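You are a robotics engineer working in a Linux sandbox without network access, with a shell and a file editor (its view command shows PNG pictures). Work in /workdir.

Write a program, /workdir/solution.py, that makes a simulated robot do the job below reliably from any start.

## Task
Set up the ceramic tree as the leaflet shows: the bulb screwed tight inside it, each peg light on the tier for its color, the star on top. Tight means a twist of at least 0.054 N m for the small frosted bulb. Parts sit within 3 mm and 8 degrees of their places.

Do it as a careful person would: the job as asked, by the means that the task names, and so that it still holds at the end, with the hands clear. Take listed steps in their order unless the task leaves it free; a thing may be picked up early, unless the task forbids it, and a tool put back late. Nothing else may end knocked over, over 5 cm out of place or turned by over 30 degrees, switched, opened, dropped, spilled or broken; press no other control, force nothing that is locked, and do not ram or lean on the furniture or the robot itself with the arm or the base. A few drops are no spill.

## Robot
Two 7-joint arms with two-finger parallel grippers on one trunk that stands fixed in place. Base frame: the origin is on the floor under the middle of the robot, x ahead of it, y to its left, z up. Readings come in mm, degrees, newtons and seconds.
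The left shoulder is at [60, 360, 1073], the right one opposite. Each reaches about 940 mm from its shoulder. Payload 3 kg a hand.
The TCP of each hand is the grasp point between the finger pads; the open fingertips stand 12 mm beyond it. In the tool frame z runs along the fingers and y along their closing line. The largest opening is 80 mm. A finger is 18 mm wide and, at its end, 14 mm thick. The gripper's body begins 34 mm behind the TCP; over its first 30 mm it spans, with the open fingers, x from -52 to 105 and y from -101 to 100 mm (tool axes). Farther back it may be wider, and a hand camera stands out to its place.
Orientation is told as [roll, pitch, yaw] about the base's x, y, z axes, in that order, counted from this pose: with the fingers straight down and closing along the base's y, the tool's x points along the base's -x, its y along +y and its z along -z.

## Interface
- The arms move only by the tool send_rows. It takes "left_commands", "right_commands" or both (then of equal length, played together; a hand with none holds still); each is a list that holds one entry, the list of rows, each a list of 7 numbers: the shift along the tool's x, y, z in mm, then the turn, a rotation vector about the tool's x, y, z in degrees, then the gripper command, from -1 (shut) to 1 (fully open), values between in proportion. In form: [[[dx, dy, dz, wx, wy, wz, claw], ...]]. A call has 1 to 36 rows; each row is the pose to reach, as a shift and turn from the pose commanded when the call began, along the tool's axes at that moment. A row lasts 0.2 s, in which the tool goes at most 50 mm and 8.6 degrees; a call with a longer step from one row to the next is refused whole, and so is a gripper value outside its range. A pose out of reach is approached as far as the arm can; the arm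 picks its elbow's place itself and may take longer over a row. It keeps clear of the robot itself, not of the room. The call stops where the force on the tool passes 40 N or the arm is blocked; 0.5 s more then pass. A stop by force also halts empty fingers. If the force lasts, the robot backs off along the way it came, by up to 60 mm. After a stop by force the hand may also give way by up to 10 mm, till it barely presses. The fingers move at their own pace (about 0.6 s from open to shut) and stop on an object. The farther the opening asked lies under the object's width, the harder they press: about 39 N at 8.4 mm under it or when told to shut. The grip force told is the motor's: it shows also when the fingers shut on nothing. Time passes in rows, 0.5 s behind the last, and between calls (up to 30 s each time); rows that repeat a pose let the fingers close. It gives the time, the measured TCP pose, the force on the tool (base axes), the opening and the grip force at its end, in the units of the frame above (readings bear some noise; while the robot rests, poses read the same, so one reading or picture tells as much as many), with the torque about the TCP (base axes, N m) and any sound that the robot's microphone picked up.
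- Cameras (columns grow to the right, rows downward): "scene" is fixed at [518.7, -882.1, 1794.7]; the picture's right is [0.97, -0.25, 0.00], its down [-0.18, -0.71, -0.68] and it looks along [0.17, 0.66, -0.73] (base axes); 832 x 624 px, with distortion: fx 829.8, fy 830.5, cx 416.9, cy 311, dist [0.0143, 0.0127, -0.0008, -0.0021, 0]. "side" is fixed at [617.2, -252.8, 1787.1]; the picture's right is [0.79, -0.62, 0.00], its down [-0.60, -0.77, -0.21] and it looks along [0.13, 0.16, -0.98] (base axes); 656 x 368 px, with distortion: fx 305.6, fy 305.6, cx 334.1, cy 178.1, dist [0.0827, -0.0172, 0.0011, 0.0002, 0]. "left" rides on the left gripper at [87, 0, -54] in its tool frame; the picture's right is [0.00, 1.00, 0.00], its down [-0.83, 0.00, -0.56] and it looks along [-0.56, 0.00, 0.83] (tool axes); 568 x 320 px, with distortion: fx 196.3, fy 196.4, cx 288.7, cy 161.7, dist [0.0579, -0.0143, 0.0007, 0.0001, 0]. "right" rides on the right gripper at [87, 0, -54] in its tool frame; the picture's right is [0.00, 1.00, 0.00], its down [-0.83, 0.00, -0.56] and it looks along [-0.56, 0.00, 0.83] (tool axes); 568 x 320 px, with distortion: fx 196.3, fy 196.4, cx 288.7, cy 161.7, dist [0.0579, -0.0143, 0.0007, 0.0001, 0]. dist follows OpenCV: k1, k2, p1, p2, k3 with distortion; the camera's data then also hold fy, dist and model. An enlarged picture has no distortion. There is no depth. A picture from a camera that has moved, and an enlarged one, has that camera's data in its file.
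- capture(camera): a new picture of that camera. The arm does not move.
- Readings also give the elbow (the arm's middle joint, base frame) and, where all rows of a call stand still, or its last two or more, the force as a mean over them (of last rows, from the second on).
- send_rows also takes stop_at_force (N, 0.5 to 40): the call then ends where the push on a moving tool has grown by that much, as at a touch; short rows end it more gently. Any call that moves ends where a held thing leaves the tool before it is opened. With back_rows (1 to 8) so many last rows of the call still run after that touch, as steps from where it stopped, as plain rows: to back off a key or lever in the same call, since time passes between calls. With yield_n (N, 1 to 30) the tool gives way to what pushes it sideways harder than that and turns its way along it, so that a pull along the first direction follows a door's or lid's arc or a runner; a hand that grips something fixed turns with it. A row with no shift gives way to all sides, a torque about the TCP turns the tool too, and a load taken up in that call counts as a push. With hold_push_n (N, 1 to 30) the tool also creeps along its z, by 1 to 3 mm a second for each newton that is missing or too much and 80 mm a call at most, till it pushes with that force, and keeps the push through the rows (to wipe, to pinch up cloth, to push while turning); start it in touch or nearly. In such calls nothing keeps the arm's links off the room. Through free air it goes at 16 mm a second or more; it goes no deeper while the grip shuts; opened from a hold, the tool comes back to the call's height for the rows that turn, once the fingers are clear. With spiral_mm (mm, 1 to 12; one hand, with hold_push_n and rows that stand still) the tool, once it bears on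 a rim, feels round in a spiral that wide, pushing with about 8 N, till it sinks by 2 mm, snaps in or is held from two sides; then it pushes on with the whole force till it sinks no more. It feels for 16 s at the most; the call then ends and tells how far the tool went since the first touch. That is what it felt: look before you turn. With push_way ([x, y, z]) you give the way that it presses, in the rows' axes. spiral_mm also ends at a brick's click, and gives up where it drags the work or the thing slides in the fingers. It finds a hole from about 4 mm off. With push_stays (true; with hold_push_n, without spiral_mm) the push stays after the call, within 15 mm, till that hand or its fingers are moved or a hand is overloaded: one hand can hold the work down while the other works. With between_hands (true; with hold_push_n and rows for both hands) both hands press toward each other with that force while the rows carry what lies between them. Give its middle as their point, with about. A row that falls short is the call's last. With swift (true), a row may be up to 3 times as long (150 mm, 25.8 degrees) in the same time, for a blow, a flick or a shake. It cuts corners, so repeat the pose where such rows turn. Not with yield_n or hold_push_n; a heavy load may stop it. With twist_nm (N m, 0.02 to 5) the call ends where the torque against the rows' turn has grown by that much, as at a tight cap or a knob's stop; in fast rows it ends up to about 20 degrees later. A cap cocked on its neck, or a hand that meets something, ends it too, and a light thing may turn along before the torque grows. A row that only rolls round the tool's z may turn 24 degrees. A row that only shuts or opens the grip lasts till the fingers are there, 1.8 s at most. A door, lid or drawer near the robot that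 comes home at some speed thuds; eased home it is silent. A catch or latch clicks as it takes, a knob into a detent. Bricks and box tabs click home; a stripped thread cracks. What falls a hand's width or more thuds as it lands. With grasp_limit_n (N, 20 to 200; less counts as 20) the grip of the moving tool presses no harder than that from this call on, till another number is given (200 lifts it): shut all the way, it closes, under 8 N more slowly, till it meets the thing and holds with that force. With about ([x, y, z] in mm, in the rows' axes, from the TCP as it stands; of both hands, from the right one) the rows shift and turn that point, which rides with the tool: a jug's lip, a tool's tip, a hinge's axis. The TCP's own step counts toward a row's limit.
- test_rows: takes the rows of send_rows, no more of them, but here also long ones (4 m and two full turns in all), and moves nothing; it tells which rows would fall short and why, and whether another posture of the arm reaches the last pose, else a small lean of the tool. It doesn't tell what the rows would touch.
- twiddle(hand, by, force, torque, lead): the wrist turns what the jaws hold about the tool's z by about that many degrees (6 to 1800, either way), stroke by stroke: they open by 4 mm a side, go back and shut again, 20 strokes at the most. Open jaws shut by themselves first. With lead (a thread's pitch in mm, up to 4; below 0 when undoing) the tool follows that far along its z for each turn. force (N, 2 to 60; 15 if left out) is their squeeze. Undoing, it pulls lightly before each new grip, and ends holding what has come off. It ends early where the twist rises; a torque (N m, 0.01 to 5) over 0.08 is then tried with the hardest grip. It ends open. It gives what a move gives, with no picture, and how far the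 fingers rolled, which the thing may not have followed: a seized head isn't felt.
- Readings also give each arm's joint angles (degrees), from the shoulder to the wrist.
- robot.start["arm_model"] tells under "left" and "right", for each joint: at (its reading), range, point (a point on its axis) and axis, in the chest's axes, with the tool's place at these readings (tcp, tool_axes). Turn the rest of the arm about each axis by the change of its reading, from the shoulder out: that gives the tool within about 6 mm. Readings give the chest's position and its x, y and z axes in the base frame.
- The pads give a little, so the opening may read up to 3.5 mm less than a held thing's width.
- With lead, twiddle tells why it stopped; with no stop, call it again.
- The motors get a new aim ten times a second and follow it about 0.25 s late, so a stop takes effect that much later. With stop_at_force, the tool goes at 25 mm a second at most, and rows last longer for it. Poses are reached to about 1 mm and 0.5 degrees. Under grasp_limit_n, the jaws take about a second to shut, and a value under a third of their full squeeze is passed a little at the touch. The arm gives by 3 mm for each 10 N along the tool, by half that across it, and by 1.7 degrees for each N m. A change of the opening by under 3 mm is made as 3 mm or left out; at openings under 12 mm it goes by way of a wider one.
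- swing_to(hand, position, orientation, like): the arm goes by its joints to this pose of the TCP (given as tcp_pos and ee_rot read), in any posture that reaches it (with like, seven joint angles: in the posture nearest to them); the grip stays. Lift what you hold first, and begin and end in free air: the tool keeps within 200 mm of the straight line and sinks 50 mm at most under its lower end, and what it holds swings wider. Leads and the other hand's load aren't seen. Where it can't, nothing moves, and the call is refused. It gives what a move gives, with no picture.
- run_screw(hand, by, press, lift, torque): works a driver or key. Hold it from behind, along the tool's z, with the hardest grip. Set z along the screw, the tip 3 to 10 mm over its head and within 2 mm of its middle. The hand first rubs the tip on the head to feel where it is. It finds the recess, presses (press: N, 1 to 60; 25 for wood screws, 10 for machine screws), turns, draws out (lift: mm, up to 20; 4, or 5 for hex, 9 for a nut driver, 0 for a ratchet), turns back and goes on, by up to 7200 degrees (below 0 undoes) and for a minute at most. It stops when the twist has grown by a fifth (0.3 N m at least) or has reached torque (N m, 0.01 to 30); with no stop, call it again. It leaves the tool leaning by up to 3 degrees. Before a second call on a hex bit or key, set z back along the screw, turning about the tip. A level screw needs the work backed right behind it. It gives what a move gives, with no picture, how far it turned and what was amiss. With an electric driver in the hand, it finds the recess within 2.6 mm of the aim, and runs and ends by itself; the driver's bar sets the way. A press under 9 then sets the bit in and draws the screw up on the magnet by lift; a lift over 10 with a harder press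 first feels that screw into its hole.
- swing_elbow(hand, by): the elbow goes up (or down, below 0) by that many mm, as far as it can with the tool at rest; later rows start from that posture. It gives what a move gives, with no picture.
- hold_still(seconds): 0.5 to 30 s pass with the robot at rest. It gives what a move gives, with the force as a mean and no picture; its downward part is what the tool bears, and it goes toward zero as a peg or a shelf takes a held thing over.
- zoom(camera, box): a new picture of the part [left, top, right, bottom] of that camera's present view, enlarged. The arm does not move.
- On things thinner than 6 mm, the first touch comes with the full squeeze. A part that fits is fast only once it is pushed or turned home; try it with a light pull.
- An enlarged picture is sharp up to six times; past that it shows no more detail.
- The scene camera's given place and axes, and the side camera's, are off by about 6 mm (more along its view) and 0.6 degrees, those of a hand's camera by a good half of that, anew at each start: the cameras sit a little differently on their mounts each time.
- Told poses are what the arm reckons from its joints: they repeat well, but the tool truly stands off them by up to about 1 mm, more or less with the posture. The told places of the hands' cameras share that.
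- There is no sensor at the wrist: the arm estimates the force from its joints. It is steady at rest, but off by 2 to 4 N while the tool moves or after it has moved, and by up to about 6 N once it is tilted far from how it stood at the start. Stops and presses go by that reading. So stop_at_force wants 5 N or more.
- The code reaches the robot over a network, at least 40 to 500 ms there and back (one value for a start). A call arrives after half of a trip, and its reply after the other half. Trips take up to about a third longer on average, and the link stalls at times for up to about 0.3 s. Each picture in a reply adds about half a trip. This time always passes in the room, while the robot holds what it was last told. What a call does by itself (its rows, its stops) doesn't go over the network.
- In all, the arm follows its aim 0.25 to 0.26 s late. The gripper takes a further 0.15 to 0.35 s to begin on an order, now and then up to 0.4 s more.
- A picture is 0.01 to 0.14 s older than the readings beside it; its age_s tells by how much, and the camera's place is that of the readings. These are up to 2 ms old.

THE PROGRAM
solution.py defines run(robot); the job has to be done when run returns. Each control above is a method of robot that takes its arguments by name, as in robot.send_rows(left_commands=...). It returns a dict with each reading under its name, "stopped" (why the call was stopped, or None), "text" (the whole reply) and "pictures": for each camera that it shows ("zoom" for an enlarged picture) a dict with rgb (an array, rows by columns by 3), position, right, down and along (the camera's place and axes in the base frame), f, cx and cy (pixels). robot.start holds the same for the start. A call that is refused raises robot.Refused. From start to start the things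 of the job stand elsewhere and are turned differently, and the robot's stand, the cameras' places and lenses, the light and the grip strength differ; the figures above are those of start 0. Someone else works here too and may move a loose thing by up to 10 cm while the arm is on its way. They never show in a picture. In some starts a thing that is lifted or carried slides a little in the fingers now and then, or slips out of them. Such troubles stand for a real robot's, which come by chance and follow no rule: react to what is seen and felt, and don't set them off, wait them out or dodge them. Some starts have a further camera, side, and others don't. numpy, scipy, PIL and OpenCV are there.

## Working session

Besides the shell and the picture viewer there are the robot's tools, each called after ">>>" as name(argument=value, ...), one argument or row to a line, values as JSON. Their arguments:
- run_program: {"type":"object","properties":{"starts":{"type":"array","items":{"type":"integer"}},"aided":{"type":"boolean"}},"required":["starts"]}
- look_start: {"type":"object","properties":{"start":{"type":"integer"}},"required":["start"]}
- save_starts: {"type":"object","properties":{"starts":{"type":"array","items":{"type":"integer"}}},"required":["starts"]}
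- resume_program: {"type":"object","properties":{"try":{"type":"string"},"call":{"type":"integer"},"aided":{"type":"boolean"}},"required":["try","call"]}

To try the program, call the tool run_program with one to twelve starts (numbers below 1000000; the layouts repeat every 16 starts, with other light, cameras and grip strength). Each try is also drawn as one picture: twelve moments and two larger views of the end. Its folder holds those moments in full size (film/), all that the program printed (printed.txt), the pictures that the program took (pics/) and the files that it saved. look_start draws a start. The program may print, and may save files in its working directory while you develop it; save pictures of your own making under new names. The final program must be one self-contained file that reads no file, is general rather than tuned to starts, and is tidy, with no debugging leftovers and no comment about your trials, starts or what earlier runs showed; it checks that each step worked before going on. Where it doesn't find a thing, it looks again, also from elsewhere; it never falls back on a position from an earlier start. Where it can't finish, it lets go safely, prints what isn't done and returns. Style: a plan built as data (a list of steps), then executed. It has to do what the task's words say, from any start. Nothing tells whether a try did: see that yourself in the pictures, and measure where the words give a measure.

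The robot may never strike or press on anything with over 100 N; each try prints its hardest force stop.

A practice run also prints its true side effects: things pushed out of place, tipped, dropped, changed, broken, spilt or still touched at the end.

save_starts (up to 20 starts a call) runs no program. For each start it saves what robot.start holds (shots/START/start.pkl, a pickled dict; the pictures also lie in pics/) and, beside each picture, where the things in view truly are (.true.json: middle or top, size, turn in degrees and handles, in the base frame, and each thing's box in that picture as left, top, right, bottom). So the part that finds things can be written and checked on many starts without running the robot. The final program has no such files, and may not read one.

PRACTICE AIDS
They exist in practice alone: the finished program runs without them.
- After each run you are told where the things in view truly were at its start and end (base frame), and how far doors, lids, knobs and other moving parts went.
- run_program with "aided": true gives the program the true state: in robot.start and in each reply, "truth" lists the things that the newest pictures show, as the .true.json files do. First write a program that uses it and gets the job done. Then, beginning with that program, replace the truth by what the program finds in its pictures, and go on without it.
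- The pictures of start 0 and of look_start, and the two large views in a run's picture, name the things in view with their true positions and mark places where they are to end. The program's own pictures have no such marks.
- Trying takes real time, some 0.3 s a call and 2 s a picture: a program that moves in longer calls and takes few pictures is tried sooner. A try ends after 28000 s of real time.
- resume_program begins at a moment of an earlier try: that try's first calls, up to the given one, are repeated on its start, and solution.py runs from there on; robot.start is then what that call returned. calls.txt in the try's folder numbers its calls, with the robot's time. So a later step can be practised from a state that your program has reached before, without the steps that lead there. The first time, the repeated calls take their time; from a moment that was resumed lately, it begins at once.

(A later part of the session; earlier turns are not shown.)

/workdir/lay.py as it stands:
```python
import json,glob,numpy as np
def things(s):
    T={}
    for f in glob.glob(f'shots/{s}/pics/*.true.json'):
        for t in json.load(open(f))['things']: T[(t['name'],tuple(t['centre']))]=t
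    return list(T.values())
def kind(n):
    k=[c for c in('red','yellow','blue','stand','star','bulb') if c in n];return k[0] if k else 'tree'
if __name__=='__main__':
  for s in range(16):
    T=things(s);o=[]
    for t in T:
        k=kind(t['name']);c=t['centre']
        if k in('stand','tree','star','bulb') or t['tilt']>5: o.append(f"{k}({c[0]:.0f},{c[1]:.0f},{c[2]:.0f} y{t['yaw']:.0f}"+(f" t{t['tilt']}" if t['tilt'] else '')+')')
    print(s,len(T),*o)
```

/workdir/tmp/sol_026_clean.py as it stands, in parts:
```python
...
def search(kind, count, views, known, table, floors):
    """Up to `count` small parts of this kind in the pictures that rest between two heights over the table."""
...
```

```bash
cd /workdir; cat mock.py; cat syn.py | head -120; cat lg.sh
```

```text
import sys,time,pickle,glob,json
SRC=''.join(open(f).read() for f in sorted(glob.glob('src/*.py')))
exec(SRC)
import lay
np.set_printoptions(precision=1,suppress=True,linewidth=170)
class Mock:
    class Refused(Exception): pass
    def __init__(s,n):
        s.start=pickle.load(open(f'shots/{n}/start.pkl','rb'));s.r={k:v for k,v in s.start.items() if k!='pictures'};s.r['stopped']=None;s.calls=0;s.rows=0
    def send_rows(s,left_commands=None,right_commands=None,**k):
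        h='left' if left_commands else 'right';R=np.array((left_commands or right_commands)[0]);assert len(R)<=36
        d=np.diff(np.vstack([np.zeros(7),R]),axis=0);rot=Rotation.from_rotvec(np.vstack([np.zeros(3),R[:,3:6]]),degrees=True)
        assert norm(d[:,:3],axis=1).max()<=50 and np.degrees((rot[:-1].inv()*rot[1:]).magnitude()).max()<=8.6,d
        T=tool_frame(s.r[h+'_tcp_pos'],s.r[h+'_ee_rot']);M=frame(R[-1,:3]);M[:3,:3]=rot[-1].as_matrix();T=T@M
        s.r=dict(s.r);s.r[h+'_tcp_pos']=place_of(T);s.r[h+'_ee_rot']=orientation_of(T);hand=[x for x in s.job.hands if x.name==h][0]
        s.r[h+'_width']=max((R[-1,6]+1)*40,hand.grip.width);s.r[h+'_contact_force']=[0,0,0];s.r[h+'_ft_torque']=[0,0,.2*(R[-1,6]<-.9)];s.calls+=1;s.rows+=len(R);return s.r
    def test_rows(s,**k): return {}
    def twiddle(s,by,**k): return {**s.r,'fingers rolled':by}
def true_parts(n):
    out=[]
    for t in lay.things(n):
        k=lay.kind(t['name']);c=np.array(t['centre'],float);H={'stand':24,'tree':98.5,'star':29.5,'bulb':26.5}.get(k,19.5)
        if t['tilt']<5: p=frame([*c[:2],t['foot_top_z'][0]],yaw=t['yaw'])
        else: p=frame(c,pitch=t['tilt'],yaw=AXES.get((n,k),0))@frame(-H*UP)
        out.append(Part(k,p))
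    return out
def fill(s,sc):
    P,G=sc;s.parts=[Part(k,p) for k,p in P];g=Ground.__new__(Ground);g.__dict__.update(G);s.ground=g
    B=[]
    for b in G['boards']:
        x=Board.__new__(Board);x.__dict__.update(b);B.append(x)
    g.boards=B;g.far_end=max(p.middle[0] for p in s.parts)+85;s.level(g.height)
if __name__=='__main__':
  SC=pickle.load(open('tmp/scenes.pkl','rb'))
  for n in map(int,sys.argv[1].split(',')):
    rob=Mock(n);t0=time.time();LOG=[]
    oi=Job.__init__
    def init(s,r): oi(s,r);rob.job=s
    Job.__init__=init
    Hand.zoom=lambda s,box:None;Hand.calibrate=lambda s:True
    def identify(s,views):
        if s.scene.parts: return True
        fill(s.scene,SC[n]);return True
    Job.identify=identify;Job.locate=lambda *a,**k:None;Job.check_load=lambda *a:None
    Job.sits_well=lambda *a:True;Job.bulb_excess=lambda s:(s.look_round(s.scene.one('bulb')),0)[1];Job.height_over=lambda *a:0
    class V: eye=np.zeros(3)
    Hand.zoom=lambda s,box:V
    op=Job.pick
    def pick(s,m):
        T=m.take;G=m.goal@m.grip.tool
        LOG.append(f"{m.hand.name[0].upper()}{m.part.kind[:4]}{'>' if m.base else '~'}{m.cost:.1f}")
        if len(sys.argv)>2: print(f'  {time.time()-t0:5.1f}',m.hand.name,m.part.kind,'seat' if m.base else 'PARK',place_of(T),orientation_of(T),'->',place_of(G),orientation_of(G),'%.2f'%m.cost,m.grip.skew)
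        return op(s,m)
    Job.pick=pick
    run(rob);Job.pick=op;Job.__init__=oi
    j=rob.job;print(n,'OK' if j.mounted('star') else 'FAIL','site',j.site,'t%.0f'%(time.time()-t0),'calls',rob.calls,'rows',rob.rows,*LOG)
"""synthetic layouts: syn.py FIRST COUNT | syn.py s1,s2 0"""
exec(open('mc.py').read().split("if __name__=='__main__' and")[0])
def layout(seed):
    rng=np.random.default_rng(seed);n=int(rng.integers(16));j=make(n);s=j.scene;g=s.ground
    small=lambda p:p.kind in PEG_COLOURS and not(p.upright and p.lowest()>g.height+5)
    loose=[p for p in s.parts if small(p)]+[s.one('bulb')]
    tb,pb=sorted(g.boards,key=lambda b:-b.pose[1,3])
    dy=round((pb.pose[1,3]+220)/50)*50
    for b,riders,j_xy,j_t in ((tb,[s.one('tree'),s.one('star')],14,9),(pb,[p for p in s.parts if p.kind in PEG_COLOURS and not small(p)],5,3)):
        c=place_of(b.pose).copy();M=frame(c+[*rng.normal(size=2)*j_xy,0],yaw=rng.normal()*j_t)@frame(-c)
        b.pose=M@b.pose
        for p in riders: p.pose=M@p.pose
    s.one('tree').pose=s.one('tree').pose@frame(yaw=rng.uniform(0,360))
    def bd(m): return min(norm(np.maximum(abs(carry(inv(b.pose),[*m,0])[:2])-b.half,0)) for b in g.boards)
    st=s.one('stand')
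    for _ in range(999):
        at=np.array([rng.uniform(815,880),dy+rng.uniform(-50,25)])
        if bd(at)>70: st.pose=frame([*at,g.height],yaw=rng.uniform(0,360));break
    placed=[]
    for p in loose: p.pose=frame([0,0,0])
    for p in loose[::-1]:
        for _ in range(9999):
            if p.kind=='bulb':
                at=np.array([rng.uniform(560,780),dy+rng.uniform(-60,440)]);onb=rng.random()<0.15
                if norm(at-st.middle[:2])<115 or norm(at-s.one('tree').middle[:2])<120 or norm(at-s.one('star').middle[:2])<55 or (bd(at)<16 and not(onb and bd(at)==0)): continue
            else:
                at=np.array([rng.uniform(552,895),dy+rng.uniform(-370,100)])
                if bd(at)<8 or norm(at-st.middle[:2])<90 or norm(at-s.one('tree').middle[:2])<150 or any(norm(at-q.middle[:2])<(50 if q.kind=='bulb' else 25) for q in placed): continue
            if g.inside(np.r_[at,0])[0]<8: continue
            if p.kind=='bulb' or rng.random()<0.06:
                if rest(j,p,at,rng.uniform(0,360),93,rng) is None: continue
            else: p.pose=frame([*at,g.height])
            placed.append(p);break
    g.far_end=max(p.middle[0] for p in s.parts)+85;j.tree_origin=place_of(s.one('tree').pose)
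    return n,j
def go2(j,most=150):
    plan=plan_for(j);tr=0;prog=0;pat=PATIENCE;t0=time.time()
    while pat>0:
        step=next((s for s in plan if not s.done()),None)
        if step is None: return True
        try: step.act();pat-=1
        except Trouble as t:
            LOG.append('!'+str(t).replace(' ','_'));tr+=1;j.recover();pat-=5
            if tr>1: return False
        if time.time()-t0>100: LOG.append("!slow");return False
        if j.progress()>prog: prog,pat=j.progress(),PATIENCE
    return False
if __name__=='__main__':
    seeds=list(map(int,sys.argv[1].split(','))) if sys.argv[2]=='0' else range(int(sys.argv[1]),int(sys.argv[1])+int(sys.argv[2]))
    for seed in seeds:
        n,j=layout(seed);LOG.clear();t=time.time()
        if VERB: print([(p.kind,p.middle.round(),round(float(tilt_of(p.pose))),round(float(bearing(axis_of(p.pose))))) for p in j.scene.parts],[(place_of(b.pose),yaw_of(b.pose)) for b in j.scene.ground.boards])
        ok=go2(j);worst=max([float(x.replace('>','~').split('~')[1]) for x in LOG if x[0]!='!']+[0])
        print(seed,'OK  ' if ok else 'FAIL','L%d'%n,'%.0fs'%(time.time()-t),'n',len(LOG),'parks',sum('~' in x for x in LOG),'worst %.1f'%worst,*([x for x in LOG if x[0]=='!'] if ok else LOG[-7:]),flush=True)
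#!/bin/bash
awk -v a=$2 -v b=$3 '{n=substr($0,2,4)+0} n>=a&&n<=b' runs/$1*/dbg.txt | grep -v "^\[.*\]       [a-z]* \[.*tilt [0-9]* " | grep -v "      miss" | cut -c1-${W:-200}
```

```bash
cd /workdir; cat > t74.py <<'E'
import glob,re
for f in sorted(glob.glob('runs/0[123]*/dbg.txt')):
    L=open(f).read().split('\n')
    idx=[i for i,l in enumerate(L) if 'MOVE' in l]+[len(L)]
    for i,j in zip(idx,idx[1:]):
        l=L[i]
        m=re.search(r'cost ([\d.]+) skew (\S+) w (\S+)',l)
        if not m: continue
        c=float(m.group(1))
        if c>3 and 'park' in l:
            S=L[i:j]
            tr=[s.split(' ',)[-7:] for s in S if 'TROUBLE' in s]
            print(f[5:19],l[:6],' '.join(l.split('MOVE')[1].split()[1:4]),m.group(0),'REPLAN' if any('REPLAN' in s for s in S) else '', 'WORLD' if any('WORLD' in s for s in S) else '',[' '.join(t) for t in tr][:1])
E
python3 t74.py
```

```text
015_start8/dbg [ 103  bulb park lying cost 3.33 skew 0 w 11.4   ['part does not rest where it should']
017_start3/dbg [  62  bulb park lying cost 5.88 skew -30 w 11.4   []
017_start6/dbg [  58  bulb park lying cost 4.13 skew 0.0 w 53   ['does not rest where it was put']
018_start1600/ [ 146  bulb park lying cost 3.95 skew 0.0 w 53  WORLD ['bulb part is not where it was']
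018_start1600/ [ 196  bulb park lying cost 3.31 skew 0 w 22   []
018_start1603/ [  67  bulb park lying cost 5.82 skew -30 w 11.4  WORLD ['bulb part is not where it was']
018_start1603/ [ 104  bulb park lying cost 3.07 skew 0 w 22   []
018_start1605/ [  31  red park up cost 5.14 skew 0.0 w 11.6  WORLD ['red part has slid in the fingers']
018_start1605/ [ 150  yellow park up cost 3.02 skew 0.0 w 11.6   []
018_start1605/ [ 209  yellow park up cost 3.24 skew 0.0 w 11.6   []
018_start1605/ [ 245  bulb park lying cost 6.54 skew -30 w 22  WORLD ['bulb part down as it is held']
018_start1605/ [ 291  bulb park lying cost 7.79 skew -45 w 22  WORLD ['bulb part down as it is held']
018_start1605/ [ 336  bulb park lying cost 6.29 skew -30 w 22   ['bulb part has slid in the fingers']
018_start1605/ [ 379  bulb park lying cost 3.70 skew 0.0 w 22   []
018_start1606/ [  66  bulb park lying cost 3.73 skew 0.0 w 53  WORLD []
018_start1606/ [ 512  blue park lying cost 4.37 skew 0 w 11.6   []
018_start1607/ [  30  bulb park lying cost 3.02 skew 0 w 22  WORLD ['bulb part is not where it was']
018_start1607/ [  56  bulb park lying cost 3.52 skew 0 w 22   []
018_start1612/ [ 342  red park up cost 4.38 skew 0.0 w 11.6   ['red part is not where it was']
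018_start1612/ [ 376  red park up cost 5.58 skew 0.0 w 11.6   ['red part is not where it was']
018_start1612/ [ 411  red park up cost 6.78 skew 0.0 w 11.6   ['red part is not where it was']
018_start1612/ [ 445  red park up cost 7.98 skew 0.0 w 11.6   ['red part is not where it was']
018_start1612/ [ 480  red park up cost 9.18 skew 0.0 w 11.6   ['red part is not where it was']
018_start1612/ [ 514  red park up cost 10.38 skew 0.0 w 11.6   ['red part is not where it was']
018_start1612/ [ 549  red park up cost 11.58 skew 0.0 w 11.6   ['red part is not where it was']
018_start1612/ [ 583  red park up cost 12.78 skew 0.0 w 11.6   ['red part is not where it was']
020_start1696/ [ 133  red park lying cost 5.40 skew 0.0 w 39   ['red part slipped out of the fingers']
020_start1697/ [  66  red park lying cost 3.46 skew -15 w 11.6   []
020_start1700/ [ 106  red park up cost 5.68 skew 0.0 w 11.6   []
020_start1701/ [  31  red park up cost 3.52 skew 0.0 w 11.6   []
020_start1701/ [  77  bulb park lying cost 4.70 skew -30 w 22  WORLD []
020_start1704/ [  74  bulb park lying cost 4.53 skew 15 w 11.4  WORLD []
020_start1704/ [ 712  blue park lying cost 3.12 skew 15 w 11.6   []
020_start1705/ [ 318  red park lying cost 5.52 skew -45 w 11.6   []
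020_start1705/ [ 499  yellow park lying cost 7.21 skew -30 w 11.6   []
020_start1709/ [  59  bulb park lying cost 3.38 skew -15 w 22  WORLD []
020_start1710/ [  78  red park up cost 3.10 skew 0.0 w 11.6   []
020_start1711/ [  60  red park lying cost 3.98 skew 0.0 w 39  WORLD []
020_start1711/ [  77  red park lying cost 3.32 skew 0 w 11.6   []
020_start1711/ [  94  red park lying cost 3.78 skew 0.0 w 39  WORLD []
020_start1711/ [ 160  yellow park lying cost 3.24 skew 0 w 11.6   []
020_start1711/ [ 177  blue park lying cost 5.06 skew 0.0 w 39   ['blue part slipped out of the fingers']
020_start1711/ [ 253  bulb park lying cost 5.25 skew 45 w 22  WORLD []
021_start2000/ [  74  bulb park lying cost 3.07 skew 0.0 w 53  WORLD ['bulb part is not where it was']
021_start2000/ [ 169  red park lying cost 4.98 skew 0.0 w 39   ['move:1025 the right arm was held up']
021_start2000/ [ 205  red park lying cost 5.43 skew 0.0 w 39  WORLD []
021_start2000/ [ 527  blue park lying cost 3.01 skew 0.0 w 39   []
021_start2002/ [ 390  red park lying cost 3.33 skew 0.0 w 39   []
021_start2003/ [  61  bulb park lying cost 6.13 skew -30 w 11.4  WORLD []
021_start2004/ [ 222  red park up cost 5.18 skew 0.0 w 11.6   []
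021_start2005/ [  31  red park up cost 4.19 skew 0.0 w 11.6   []
021_start2005/ [  77  bulb park lying cost 4.65 skew -30 w 22  WORLD []
021_start2008/ [  75  bulb park lying cost 4.57 skew 15 w 11.4  WORLD []
021_start2011/ [  29  bulb park lying cost 3.39 skew 0.0 w 53   []
023_start2013/ [  44  bulb park lying cost 3.23 skew 0 w 11.4   []
023_start2014/ [  78  red park up cost 3.09 skew 0.0 w 11.6   []
023_start2015/ [  65  bulb park lying cost 6.18 skew 60 w 22  WORLD []
023_start2015/ [  84  red park lying cost 4.30 skew 0.0 w 39  WORLD []
023_start2016/ [  58  bulb park lying cost 3.07 skew 0.0 w 53  WORLD ['bulb part is not where it was']
023_start2016/ [ 168  red park lying cost 4.61 skew 0.0 w 39   ['move:1032 the right arm was held up']
023_start2016/ [ 204  red park lying cost 4.68 skew 0.0 w 39   []
023_start2018/ [ 102  yellow park lying cost 3.40 skew 15 w 11.6   []
023_start2018/ [ 330  red park lying cost 3.90 skew 0.0 w 39   []
023_start2019/ [  45  bulb park lying cost 5.39 skew -30 w 11.4  WORLD []
023_start2020/ [ 361  red park up cost 6.30 skew 0.0 w 11.6   []
023_start2021/ [  29  bulb park lying cost 5.89 skew -30 w 22  WORLD []
024_start2024/ [  59  bulb park lying cost 3.95 skew 0.0 w 53   []
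024_start2025/ [  70  red park lying cost 7.64 skew 45 w 11.6  WORLD []
024_start2029/ [  44  bulb park lying cost 3.32 skew -15 w 22   []
024_start2030/ [  77  red park up cost 3.07 skew 0.0 w 11.6   []
024_start2031/ [  65  bulb park lying cost 6.17 skew 60 w 22  WORLD []
024_start2031/ [ 100  red park lying cost 4.28 skew 0.0 w 39   []
024_start2032/ [  58  bulb park lying cost 3.07 skew 0.0 w 53  WORLD []
024_start2032/ [ 135  red park lying cost 5.06 skew 0.0 w 39   ['move:1040 the right arm was held up']
024_start2032/ [ 171  red park lying cost 5.40 skew 0.0 w 39   []
024_start2036/ [  61  red park up cost 5.44 skew 0.0 w 11.6   []
024_start2037/ [  29  bulb park lying cost 5.89 skew -30 w 22  WORLD []
027_start3011/ [  42  bulb park lying cost 5.28 skew -30 w 11.4  WORLD []
030_start3012/ [  61  red park up cost 5.42 skew 0.0 w 11.6   []
030_start3013/ [  29  bulb park lying cost 5.27 skew -30 w 22  WORLD []
030_start3013/ [  48  red park up cost 3.72 skew 0.0 w 11.6   []
030_start3017/ [  70  red park lying cost 7.40 skew 45 w 11.6  WORLD ['pick:1889 the fingers missed the red part']
030_start3017/ [ 122  red park lying cost 7.25 skew 60 w 11.6  WORLD ['pick:1889 the fingers missed the red part']
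030_start3023/ [  66  bulb park lying cost 6.18 skew 60 w 22  WORLD []
030_start3023/ [  85  red park lying cost 3.91 skew 0.0 w 39  WORLD []
030_start3024/ [  87  bulb park lying cost 3.07 skew 0.0 w 53  WORLD ['bulb part is not where it was']
030_start3024/ [ 214  red park lying cost 4.03 skew 0.0 w 39 REPLAN  []
030_start3024/ [ 219  red park lying cost 3.93 skew 0.0 w 39   []
030_start3026/ [ 285  red park lying cost 3.02 skew 0.0 w 39   []
030_start3029/ [  29  bulb park lying cost 5.75 skew -30 w 22   ['pick:1889 the fingers missed the bulb part']
030_start3029/ [  57  bulb park lying cost 5.79 skew -30 w 22   []
030_start3029/ [  76  red park up cost 3.64 skew 0.0 w 11.6   []
030_start3033/ [  82  red park lying cost 6.88 skew 30 w 11.6  WORLD []
030_start3033/ [ 308  red park lying cost 3.02 skew 0 w 11.6   []
```

```bash
cd /workdir; cat mc.py; sed -n 1,140p src/a_geometry.py
```

```text
"""drop Monte-Carlo: mc.py snap | mc.py run seed count [mode]"""
exec(open('mock.py').read().split("if __name__")[0])
import copy,os
SC=pickle.load(open('tmp/scenes.pkl','rb'))
class V: eye=np.zeros(3)
Hand.zoom=lambda s,box:V;Hand.calibrate=lambda s:True
Job.locate=lambda *a,**k:None;Job.check_load=lambda *a:None
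Job.sits_well=lambda *a:True;Job.bulb_excess=lambda s:0;Job.height_over=lambda *a:0
Job.identify=lambda s,v:True;Job.survey=lambda s:setattr(s,'surveyed',True);Job.look_round=lambda s,p:[V]
LOG=[];op=Job.pick;SNAP=[];VERB=os.environ.get('V')
def state(j): return dict(site=j.site,tight=j.tight,parts=[(p.kind,p.pose,j.scene.parts.index(p.base) if p.base else None) for p in j.scene.parts],h=j.scene.ground.height)
def make(n,st=None):
    rob=Mock(n);j=Job(rob);rob.job=j;fill(j.scene,SC[n]);j.calibrate();j.surveyed=True;j.tree_origin=place_of(j.scene.one('tree').pose)
    if st:
        P=[Part(k,p,examined=True) for k,p,b in st['parts']]
        for p,(_,_,b) in zip(P,st['parts']): p.base=None if b is None else P[b]
        j.scene.parts=P;j.site=st['site'];j.tight=st['tight']
    return j
def pick(s,m):
    LOG.append(f"{m.hand.name[0].upper()}{m.part.kind[:4]}{'>' if m.base else '~'}{m.cost:.1f}")
    if VERB: print('   ',LOG[-1],place_of(m.take),orientation_of(m.take),'->',place_of(m.give),orientation_of(m.give))
    if m.part.kind not in BIG_PARTS: SNAP.append((state(s),s.scene.parts.index(m.part),place_of(m.take),place_of(m.give)))
    return op(s,m)
Job.pick=pick
def go(j,until,most=25):
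    plan=plan_for(j);tr=0
    for _ in range(most):
        step=next((s for s in plan if not s.done()),None)
        if step is None or until(): return True
        try: step.act()
        except Trouble as t:
            LOG.append('!'+str(t).replace(' ','_'));tr+=1;j.recover()
            if tr>1: return False
    return False
def rest(j,part,xy,head,tilt,rng):
    s=j.scene;g=s.ground
    if part.kind=='star': R=frame(yaw=head)@frame(pitch=90)@frame(yaw=90)
    else: R=frame(pitch=tilt if part.kind!='bulb' else 98,yaw=head)
    R=R@frame(-part.shape.middle*UP);R=shifted(R,-lowest_point(R,part.shape.balls)*UP)
    gone=[part];others=np.vstack([g.balls()[1:]]+[p.balls() for p in s.parts if p not in gone])
    for k in range(400):
        at=xy+(rng.normal(size=2)*k*0.12 if k else 0)
        for z in (0,BOARD_LOW,BOARD_HIGH):
            loc=[carry(inv(b.pose),[*at,0])[:2] for b in g.boards]
            top=max([0]+[BOARD_LOW for b,l in zip(g.boards,loc) if np.all(abs(l)<b.half)]+[BOARD_HIGH for b,l in zip(g.boards,loc) if np.all(abs(l-b.filling[b.filling[:,2]>10][:,:2].mean(0))<np.ptp(b.filling[b.filling[:,2]>10][:,:2],axis=0)/2+2)])
            if z!=top: continue
            part.pose=shifted(R,[*at,g.height+z]);B=part.balls()
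            if (cdist(B[:,:3],others[:,:3])-B[:,3:]-others[:,3]).min()>-0.8 and all(norm(at-place_of(p.pose)[:2])>45 for p in s.parts if p.kind in BIG_PARTS): return z
    return None
def case(seed,mode=''):
    S=pickle.load(open('tmp/snaps.pkl','rb'));rng=np.random.default_rng(seed)
    while True:
        n,(st,k,a,b)=S[rng.integers(len(S))];kind=st['parts'][k][0]
        if mode in('bulb','star') and kind!=mode or mode in('near','peg') and kind not in PEG_COLOURS: continue
        j=make(n,st);part=j.scene.parts[k];d=(b-a)[:2];xy=a[:2]+unit(d)*min(rng.uniform(0,170),norm(d))+rng.normal(size=2)*35
        if mode=='near':
            if not j.mounted('tree'): continue
            t=rng.uniform(0,6.28);xy=place_of(j.scene.one('stand').pose)[:2]+rng.uniform(70,140)*np.array([np.cos(t),np.sin(t)])
        if j.scene.ground.inside(np.r_[xy,0])[0]<8: continue
        z=rest(j,part,xy,rng.uniform(0,360),rng.choice([87,93,93,109]),rng)
        if z is not None: return n,j,part,z
if __name__=='__main__' and sys.argv[1]=='snap':
    out=[]
    for n in range(16):
        j=make(n);LOG.clear();SNAP.clear();t=time.time();ok=go(j,lambda:False,120);out+=[(n,x) for x in SNAP];print(n,ok,'%.0f'%(time.time()-t),*LOG,flush=True)
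    pickle.dump(out,open('tmp/snaps.pkl','wb'))
elif __name__=='__main__':
    seeds=list(map(int,sys.argv[2].split(','))) if sys.argv[3]=='0' else range(int(sys.argv[2]),int(sys.argv[2])+int(sys.argv[3]))
    for seed in seeds:
        n,j,part,z=case(seed,sys.argv[4] if len(sys.argv)>4 else '');LOG.clear();t=time.time();m=part.middle;off=(m-place_of(j.scene.one('stand').pose))[:2];hd=bearing(axis_of(part.pose));tm=j.mounted('tree')
        ok=go(j,lambda:part.base is not None or (part.kind in PEG_COLOURS and j.mounted('tree') and j.scene.ready(part) and not j.mounted(part.kind) and len(j.scene.loose(part.kind))>1) ,45)
        print(seed,'OK  ' if ok else 'FAIL','L%d'%n,part.kind,m[:2].round(),'z',z,'head %.0f'%hd,'tilt %.0f'%tilt_of(part.pose),'off r%.0f b%.0f'%(norm(off),bearing(off)),'T' if tm else '-','%.0fs'%(time.time()-t),*LOG[-6:],flush=True)
"""Sets up the ceramic tree: bulb into the stand, tree on the stand, peg lights by colour, star on top.

Everything is found with the two hand cameras.  Lengths are in mm, angles in degrees, poses are 4 x 4 matrices.
"""
import itertools
from contextlib import contextmanager, suppress
from dataclasses import dataclass

import cv2
import numpy as np
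from numpy.linalg import inv, norm
from scipy import ndimage
from scipy.spatial import cKDTree
from scipy.spatial.distance import cdist
from scipy.spatial.transform import Rotation


# ------------------------------------------------------------------------------------------------ geometry

UP = np.array([0.0, 0.0, 1.0])
FINGERS_DOWN = np.diag([-1.0, 1.0, -1.0, 1.0])


def frame(position=(0, 0, 0), roll=0.0, pitch=0.0, yaw=0.0):
    pose = np.eye(4)
    pose[:3, :3] = Rotation.from_euler("xyz", [roll, pitch, yaw], degrees=True).as_matrix()
    pose[:3, 3] = position
    return pose


def tool_frame(position, orientation=(0, 0, 0)):
    """The tool pose for a position and an orientation as the robot tells them."""
    return frame(position, *orientation) @ FINGERS_DOWN


def orientation_of(tool):
    return Rotation.from_matrix((tool @ FINGERS_DOWN)[..., :3, :3]).as_euler("xyz", degrees=True)


def place_of(pose):
    return pose[..., :3, 3]


def axis_of(pose):
    return pose[..., :3, 2]


def tilt_of(pose):
    return np.degrees(np.arccos(np.clip(pose[..., 2, 2], -1, 1)))


def yaw_of(pose):
    return bearing(pose[..., :3, 0])


def bearing(vector):
    return np.degrees(np.arctan2(vector[..., 1], vector[..., 0]))


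def wrapped(angle, period=360.0):
    return (angle + period / 2) % period - period / 2


def unit(vectors):
    return vectors / np.maximum(norm(vectors, axis=-1, keepdims=True), 1e-9)


def carry(pose, points):
    """Points given in the frame `pose`, told in the frame that `pose` is given in."""
    return np.asarray(points, float) @ np.swapaxes(pose[..., :3, :3], -1, -2) + (
        place_of(pose) if pose.ndim == 2 else place_of(pose)[..., None, :])


def shifted(pose, offset):
    pose = pose.copy()
    pose[..., :3, 3] += offset
    return pose


def backed(tools, back=0.0, rise=0.0, out=0.0):
    """Tool poses drawn back along the fingers, raised, and drawn out by the level part of a way along the fingers."""
    return shifted(tools, rise * UP - axis_of(tools) * [back + out, back + out, back])


def apart(poses, pose):
    """How far poses are from another one: in mm and in degrees."""
    cosine = (np.sum(poses[..., :3, :3] * pose[:3, :3], axis=(-1, -2)) - 1) / 2
    return norm(place_of(poses) - place_of(pose), axis=-1), np.degrees(np.arccos(np.clip(cosine, -1, 1)))


def blend(pose, other, share):
    """The pose that lies this share of the way to the other one."""
    step = inv(pose) @ other
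    step[:3, :3] = Rotation.from_rotvec(share * Rotation.from_matrix(step[:3, :3]).as_rotvec()).as_matrix()
    step[:3, 3] *= share
    return pose @ step


def elevation(vector):
    return np.degrees(np.arcsin(unit(vector)[..., 2]))


def lattice(*spans):
    """All points of a grid; each span is (half width, step)."""
    return np.array(list(itertools.product(*(np.arange(-half, half + 0.01, step) for half, step in spans))))


SPINS = np.array([frame(yaw=angle) for angle in range(0, 360, 15)])


def ring(radius, height, count, phase=0.0):
    angles = np.radians(phase + np.arange(count) * 360 / count)
    return np.c_[radius * np.cos(angles), radius * np.sin(angles), np.full(count, float(height))]


def lathe(*profile):
    """The points of a round piece with the given (height, radius) profile."""
    return np.vstack([ring(radius, height, 24) for height, radius in profile])


def block(low, high):
    return np.array(list(itertools.product(*zip(low, high))), float)


def balls_at(points, radius):
    points = np.atleast_2d(points)
    return np.c_[points, np.broadcast_to(radius, len(points))]


def ball_ring(radius, height, size):
    return balls_at(ring(radius, height, int(np.ceil(2 * np.pi * radius / size))), size)


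def lowest_point(poses, balls):
    return np.min(carry(poses, balls[:, :3])[..., 2] - balls[:, 3], axis=-1)


def ball_row(*profile):
    return np.array([[0, 0, height, radius] for height, radius in profile], float)
```

```bash
cd /workdir; sed -n 140,290p src/a_geometry.py
```

```text
# ------------------------------------------------------------------------------------------------ the kit

@dataclass
class Shape:
    """A part in its own frame: the origin is at its foot, z runs up its axis."""
    pieces: list    # (colour, points of a convex piece): what it looks like
    cores: list     # (colour, balls inside it): what to search for
    balls: np.ndarray   # balls that fill it: what to keep clear of
    middle: float   # the height of its thickest place
    lookalikes: tuple = ()      # turns after which it looks much the same from afar


@dataclass
class Tier:
    """A white star-shaped rim of the tree with the holes that stand on its tips."""
    colour: str
    holes: int
    tips: int
    phase: float
    tip_radius: float
    notch_radius: float
    height: float
    hole_radius: float
    hole_height: float

    def rim(self, angles):
        """The line where the green glaze meets the white rim."""
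        from_tip = np.abs(wrapped(angles - self.phase, 360 / self.tips)) * self.tips / 180
        share = np.interp(from_tip, np.linspace(0, 1, 6), [1, 0.78, 0.49, 0.232, 0.058, 0])
        radius = self.notch_radius + share * (self.tip_radius - self.notch_radius)
        turn = np.radians(angles)
        return np.c_[radius * np.cos(turn), radius * np.sin(turn), np.full(len(turn), self.height)]

    def mouths(self):
        return ring(self.hole_radius, self.hole_height, self.holes, self.phase)


TIERS = [
    Tier("red", 5, 10, 54, 83.6, 66.9, 28.4, 78.2, 38.4),
    Tier("yellow", 4, 8, 45, 63.7, 50.9, 74.3, 58.0, 84.1),
    Tier("blue", 3, 6, 30, 44.8, 35.7, 118.2, 39.1, 128.0),
    Tier("star", 1, 6, 30, 25.7, 21.5, 159.2, 0.0, 196.7),
]
PEG_COLOURS = ("red", "yellow", "blue")
BIG_PARTS = ("stand", "tree")
STEM = 11.0             # how deep a peg or the star sinks into its hole
TREE_SEAT = 34.0        # the tree's foot above the stand's
RIM_TOP, SOCKET_TOP = 42.5, 48.0
BULB_LOOSE = 42.0       # the bulb's foot above the stand's before and after it is screwed in
BULB_HOME = 34.0
BULB_LEAD = 2.6
BULB_TWIST = 0.054
STAND_DOTS = ring(55.3, 20.5, 12)
BOARD_LOW, BOARD_HIGH = 9.0, 22.0


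def peg_shape(colour):
    balls = ball_row((2.4, 2.4), (6, 2.4), (9.5, 2.4), (15, 5.6), (18, 5.9), (22, 5.8), (26, 5.0), (30, 4.2),
                     (34, 2.6), (37.5, 1.4))
    stem = lathe((0, 1.4), (1, 2.4), (11, 2.4))
    body = lathe((11, 4.9), (14, 5.8), (22, 5.9), (30.5, 4.3), (39, 0.9))
    return Shape([(colour, stem), (colour, body)], [(colour, balls[1:9] * [1, 1, 1, 0.85])], balls, 19.0,
                 (frame(39 * UP, roll=180),))


def bulb_shape():
    base = ball_row((5, 5), (8.5, 5.7), (12, 5.7))
    glass = ball_row((20, 7), (26, 10), (31, 11), (36, 10.7), (42, 8), (48, 5))
    pieces = [("brass", lathe((0, 0.8), (0.7, 2.6), (2.2, 4.3), (4.3, 5.5), (15.7, 5.5))),
              ("white", lathe((16, 5.7), (25, 10.9), (37, 11), (52, 4.6), (53, 3.1)))]
    cores = [("white", glass * [1, 1, 1, 0.7]), ("brass", base * [1, 1, 1, 0.6])]
    return Shape(pieces, cores, np.vstack([base, glass]), 31.0)


def star_shape():
    middle, side = 37.2 * UP, np.array([0, 1, 0])
    tips, notches = ring(21, 0, 5, 90)[:, [0, 2, 1]], ring(10, 0, 5, 54)[:, [0, 2, 1]]
    pieces = []
    for k, tip in enumerate(tips):
        arm = np.array([tip, tip * 0.93, notches[k], notches[(k + 1) % 5], [0, 0, 0]])
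        half = np.outer([3.2, 3.75, 3.75, 3.75, 3.75], side)
        pieces.append(("yellow", middle + np.vstack([arm + half, arm - half])))
    pieces += [("yellow", lathe(*profile)) for profile in
               ([(0, 1.4), (1, 2.4), (11, 2.4)], [(11, 6), (14, 6)], [(14, 4), (28, 4)])]
    inner = balls_at(middle + np.vstack([tips * 0.3, tips * 0.6]), 4.0)
    balls = np.vstack([inner, balls_at(middle + tips * 0.85, 4.0), ball_row((5, 2.4), (13, 6), (20, 4), (26, 4))])
    cores = [("yellow", np.vstack([ball_row((37.2, 4)), inner]) * [1, 1, 1, 0.7])]
    return Shape(pieces, cores, balls, 37.2, [frame(middle, pitch=72 * k) @ frame(-middle) for k in range(1, 5)])


def stand_shape():
    pieces = [("black", lathe((34, 11), (SOCKET_TOP, 11))), ("white", lathe((0, 66), (12, 66), (RIM_TOP, 44.5)))]
    balls = [ball_ring(*row) for row in
             ((59, 7, 7), (42, 9, 9), (24, 9, 9), (6, 9, 9), (50, 18, 8),
             (41.2, 31, 4), (41.2, 39, 3.5), (31, 27, 7), (19, 27, 7), (6, 43, 5))]
    return Shape(pieces, [], np.vstack(balls), 41.0)


def tree_shape():
    pieces, balls = [], []
    for tier, above in zip(TIERS, [66.0, 110.0, 152.0, 185.0]):
        rim = tier.rim(tier.phase + np.arange(tier.tips * 8) * 45 / tier.tips)
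        skirt = rim * [1.05, 1.05, 1] - 7 * UP
        pieces.append(("green", np.vstack([rim, skirt, ring(tier.notch_radius / 2, above, 12)])))
        balls.append(balls_at(rim - 4 * UP, 4.5))
        balls += [balls_at(rim[::2] * [share, share, 1] + rise * UP, 6.0) for share, rise in ((0.8, 4), (0.62, 15))]
        if tier.hole_radius:
            balls += [balls_at(tier.mouths() - sink * UP, 6.5) for sink in (5, 9)]
    pieces += [("green", lathe((0, 36.5), (25, 36.5))), ("green", lathe((184, 9), (197, 9)))]
    balls += [ball_ring(30, 8, 7), ball_ring(5, 193, 4), ball_row((187, 9))]
    return Shape(pieces, [], np.vstack(balls), 80.0)


SHAPES = {**{colour: peg_shape(colour) for colour in PEG_COLOURS},
          "bulb": bulb_shape(), "star": star_shape(), "stand": stand_shape(), "tree": tree_shape()}


@dataclass(eq=False)
class Part:
    kind: str
    pose: np.ndarray
    base: "Part" = None     # the part that it has been set into
    examined: bool = False  # whether it was looked at closely where it is now
    past: tuple = ()        # the places that it was picked up from

    @property
    def shape(self):
        return SHAPES[self.kind]

    @property
    def middle(self):
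        return carry(self.pose, self.shape.middle * UP)

    @property
    def upright(self):
        return tilt_of(self.pose) < 12

    def balls(self):
        return balls_at(carry(self.pose, self.shape.balls[:, :3]), self.shape.balls[:, 3])

    def lowest(self):
        return lowest_point(self.pose, self.shape.balls)

    def hulls(self):
        return [carry(self.pose, points) for _, points in self.shape.pieces]


def hulls_of(parts):
    return [hull for part in parts for hull in part.hulls()]
```

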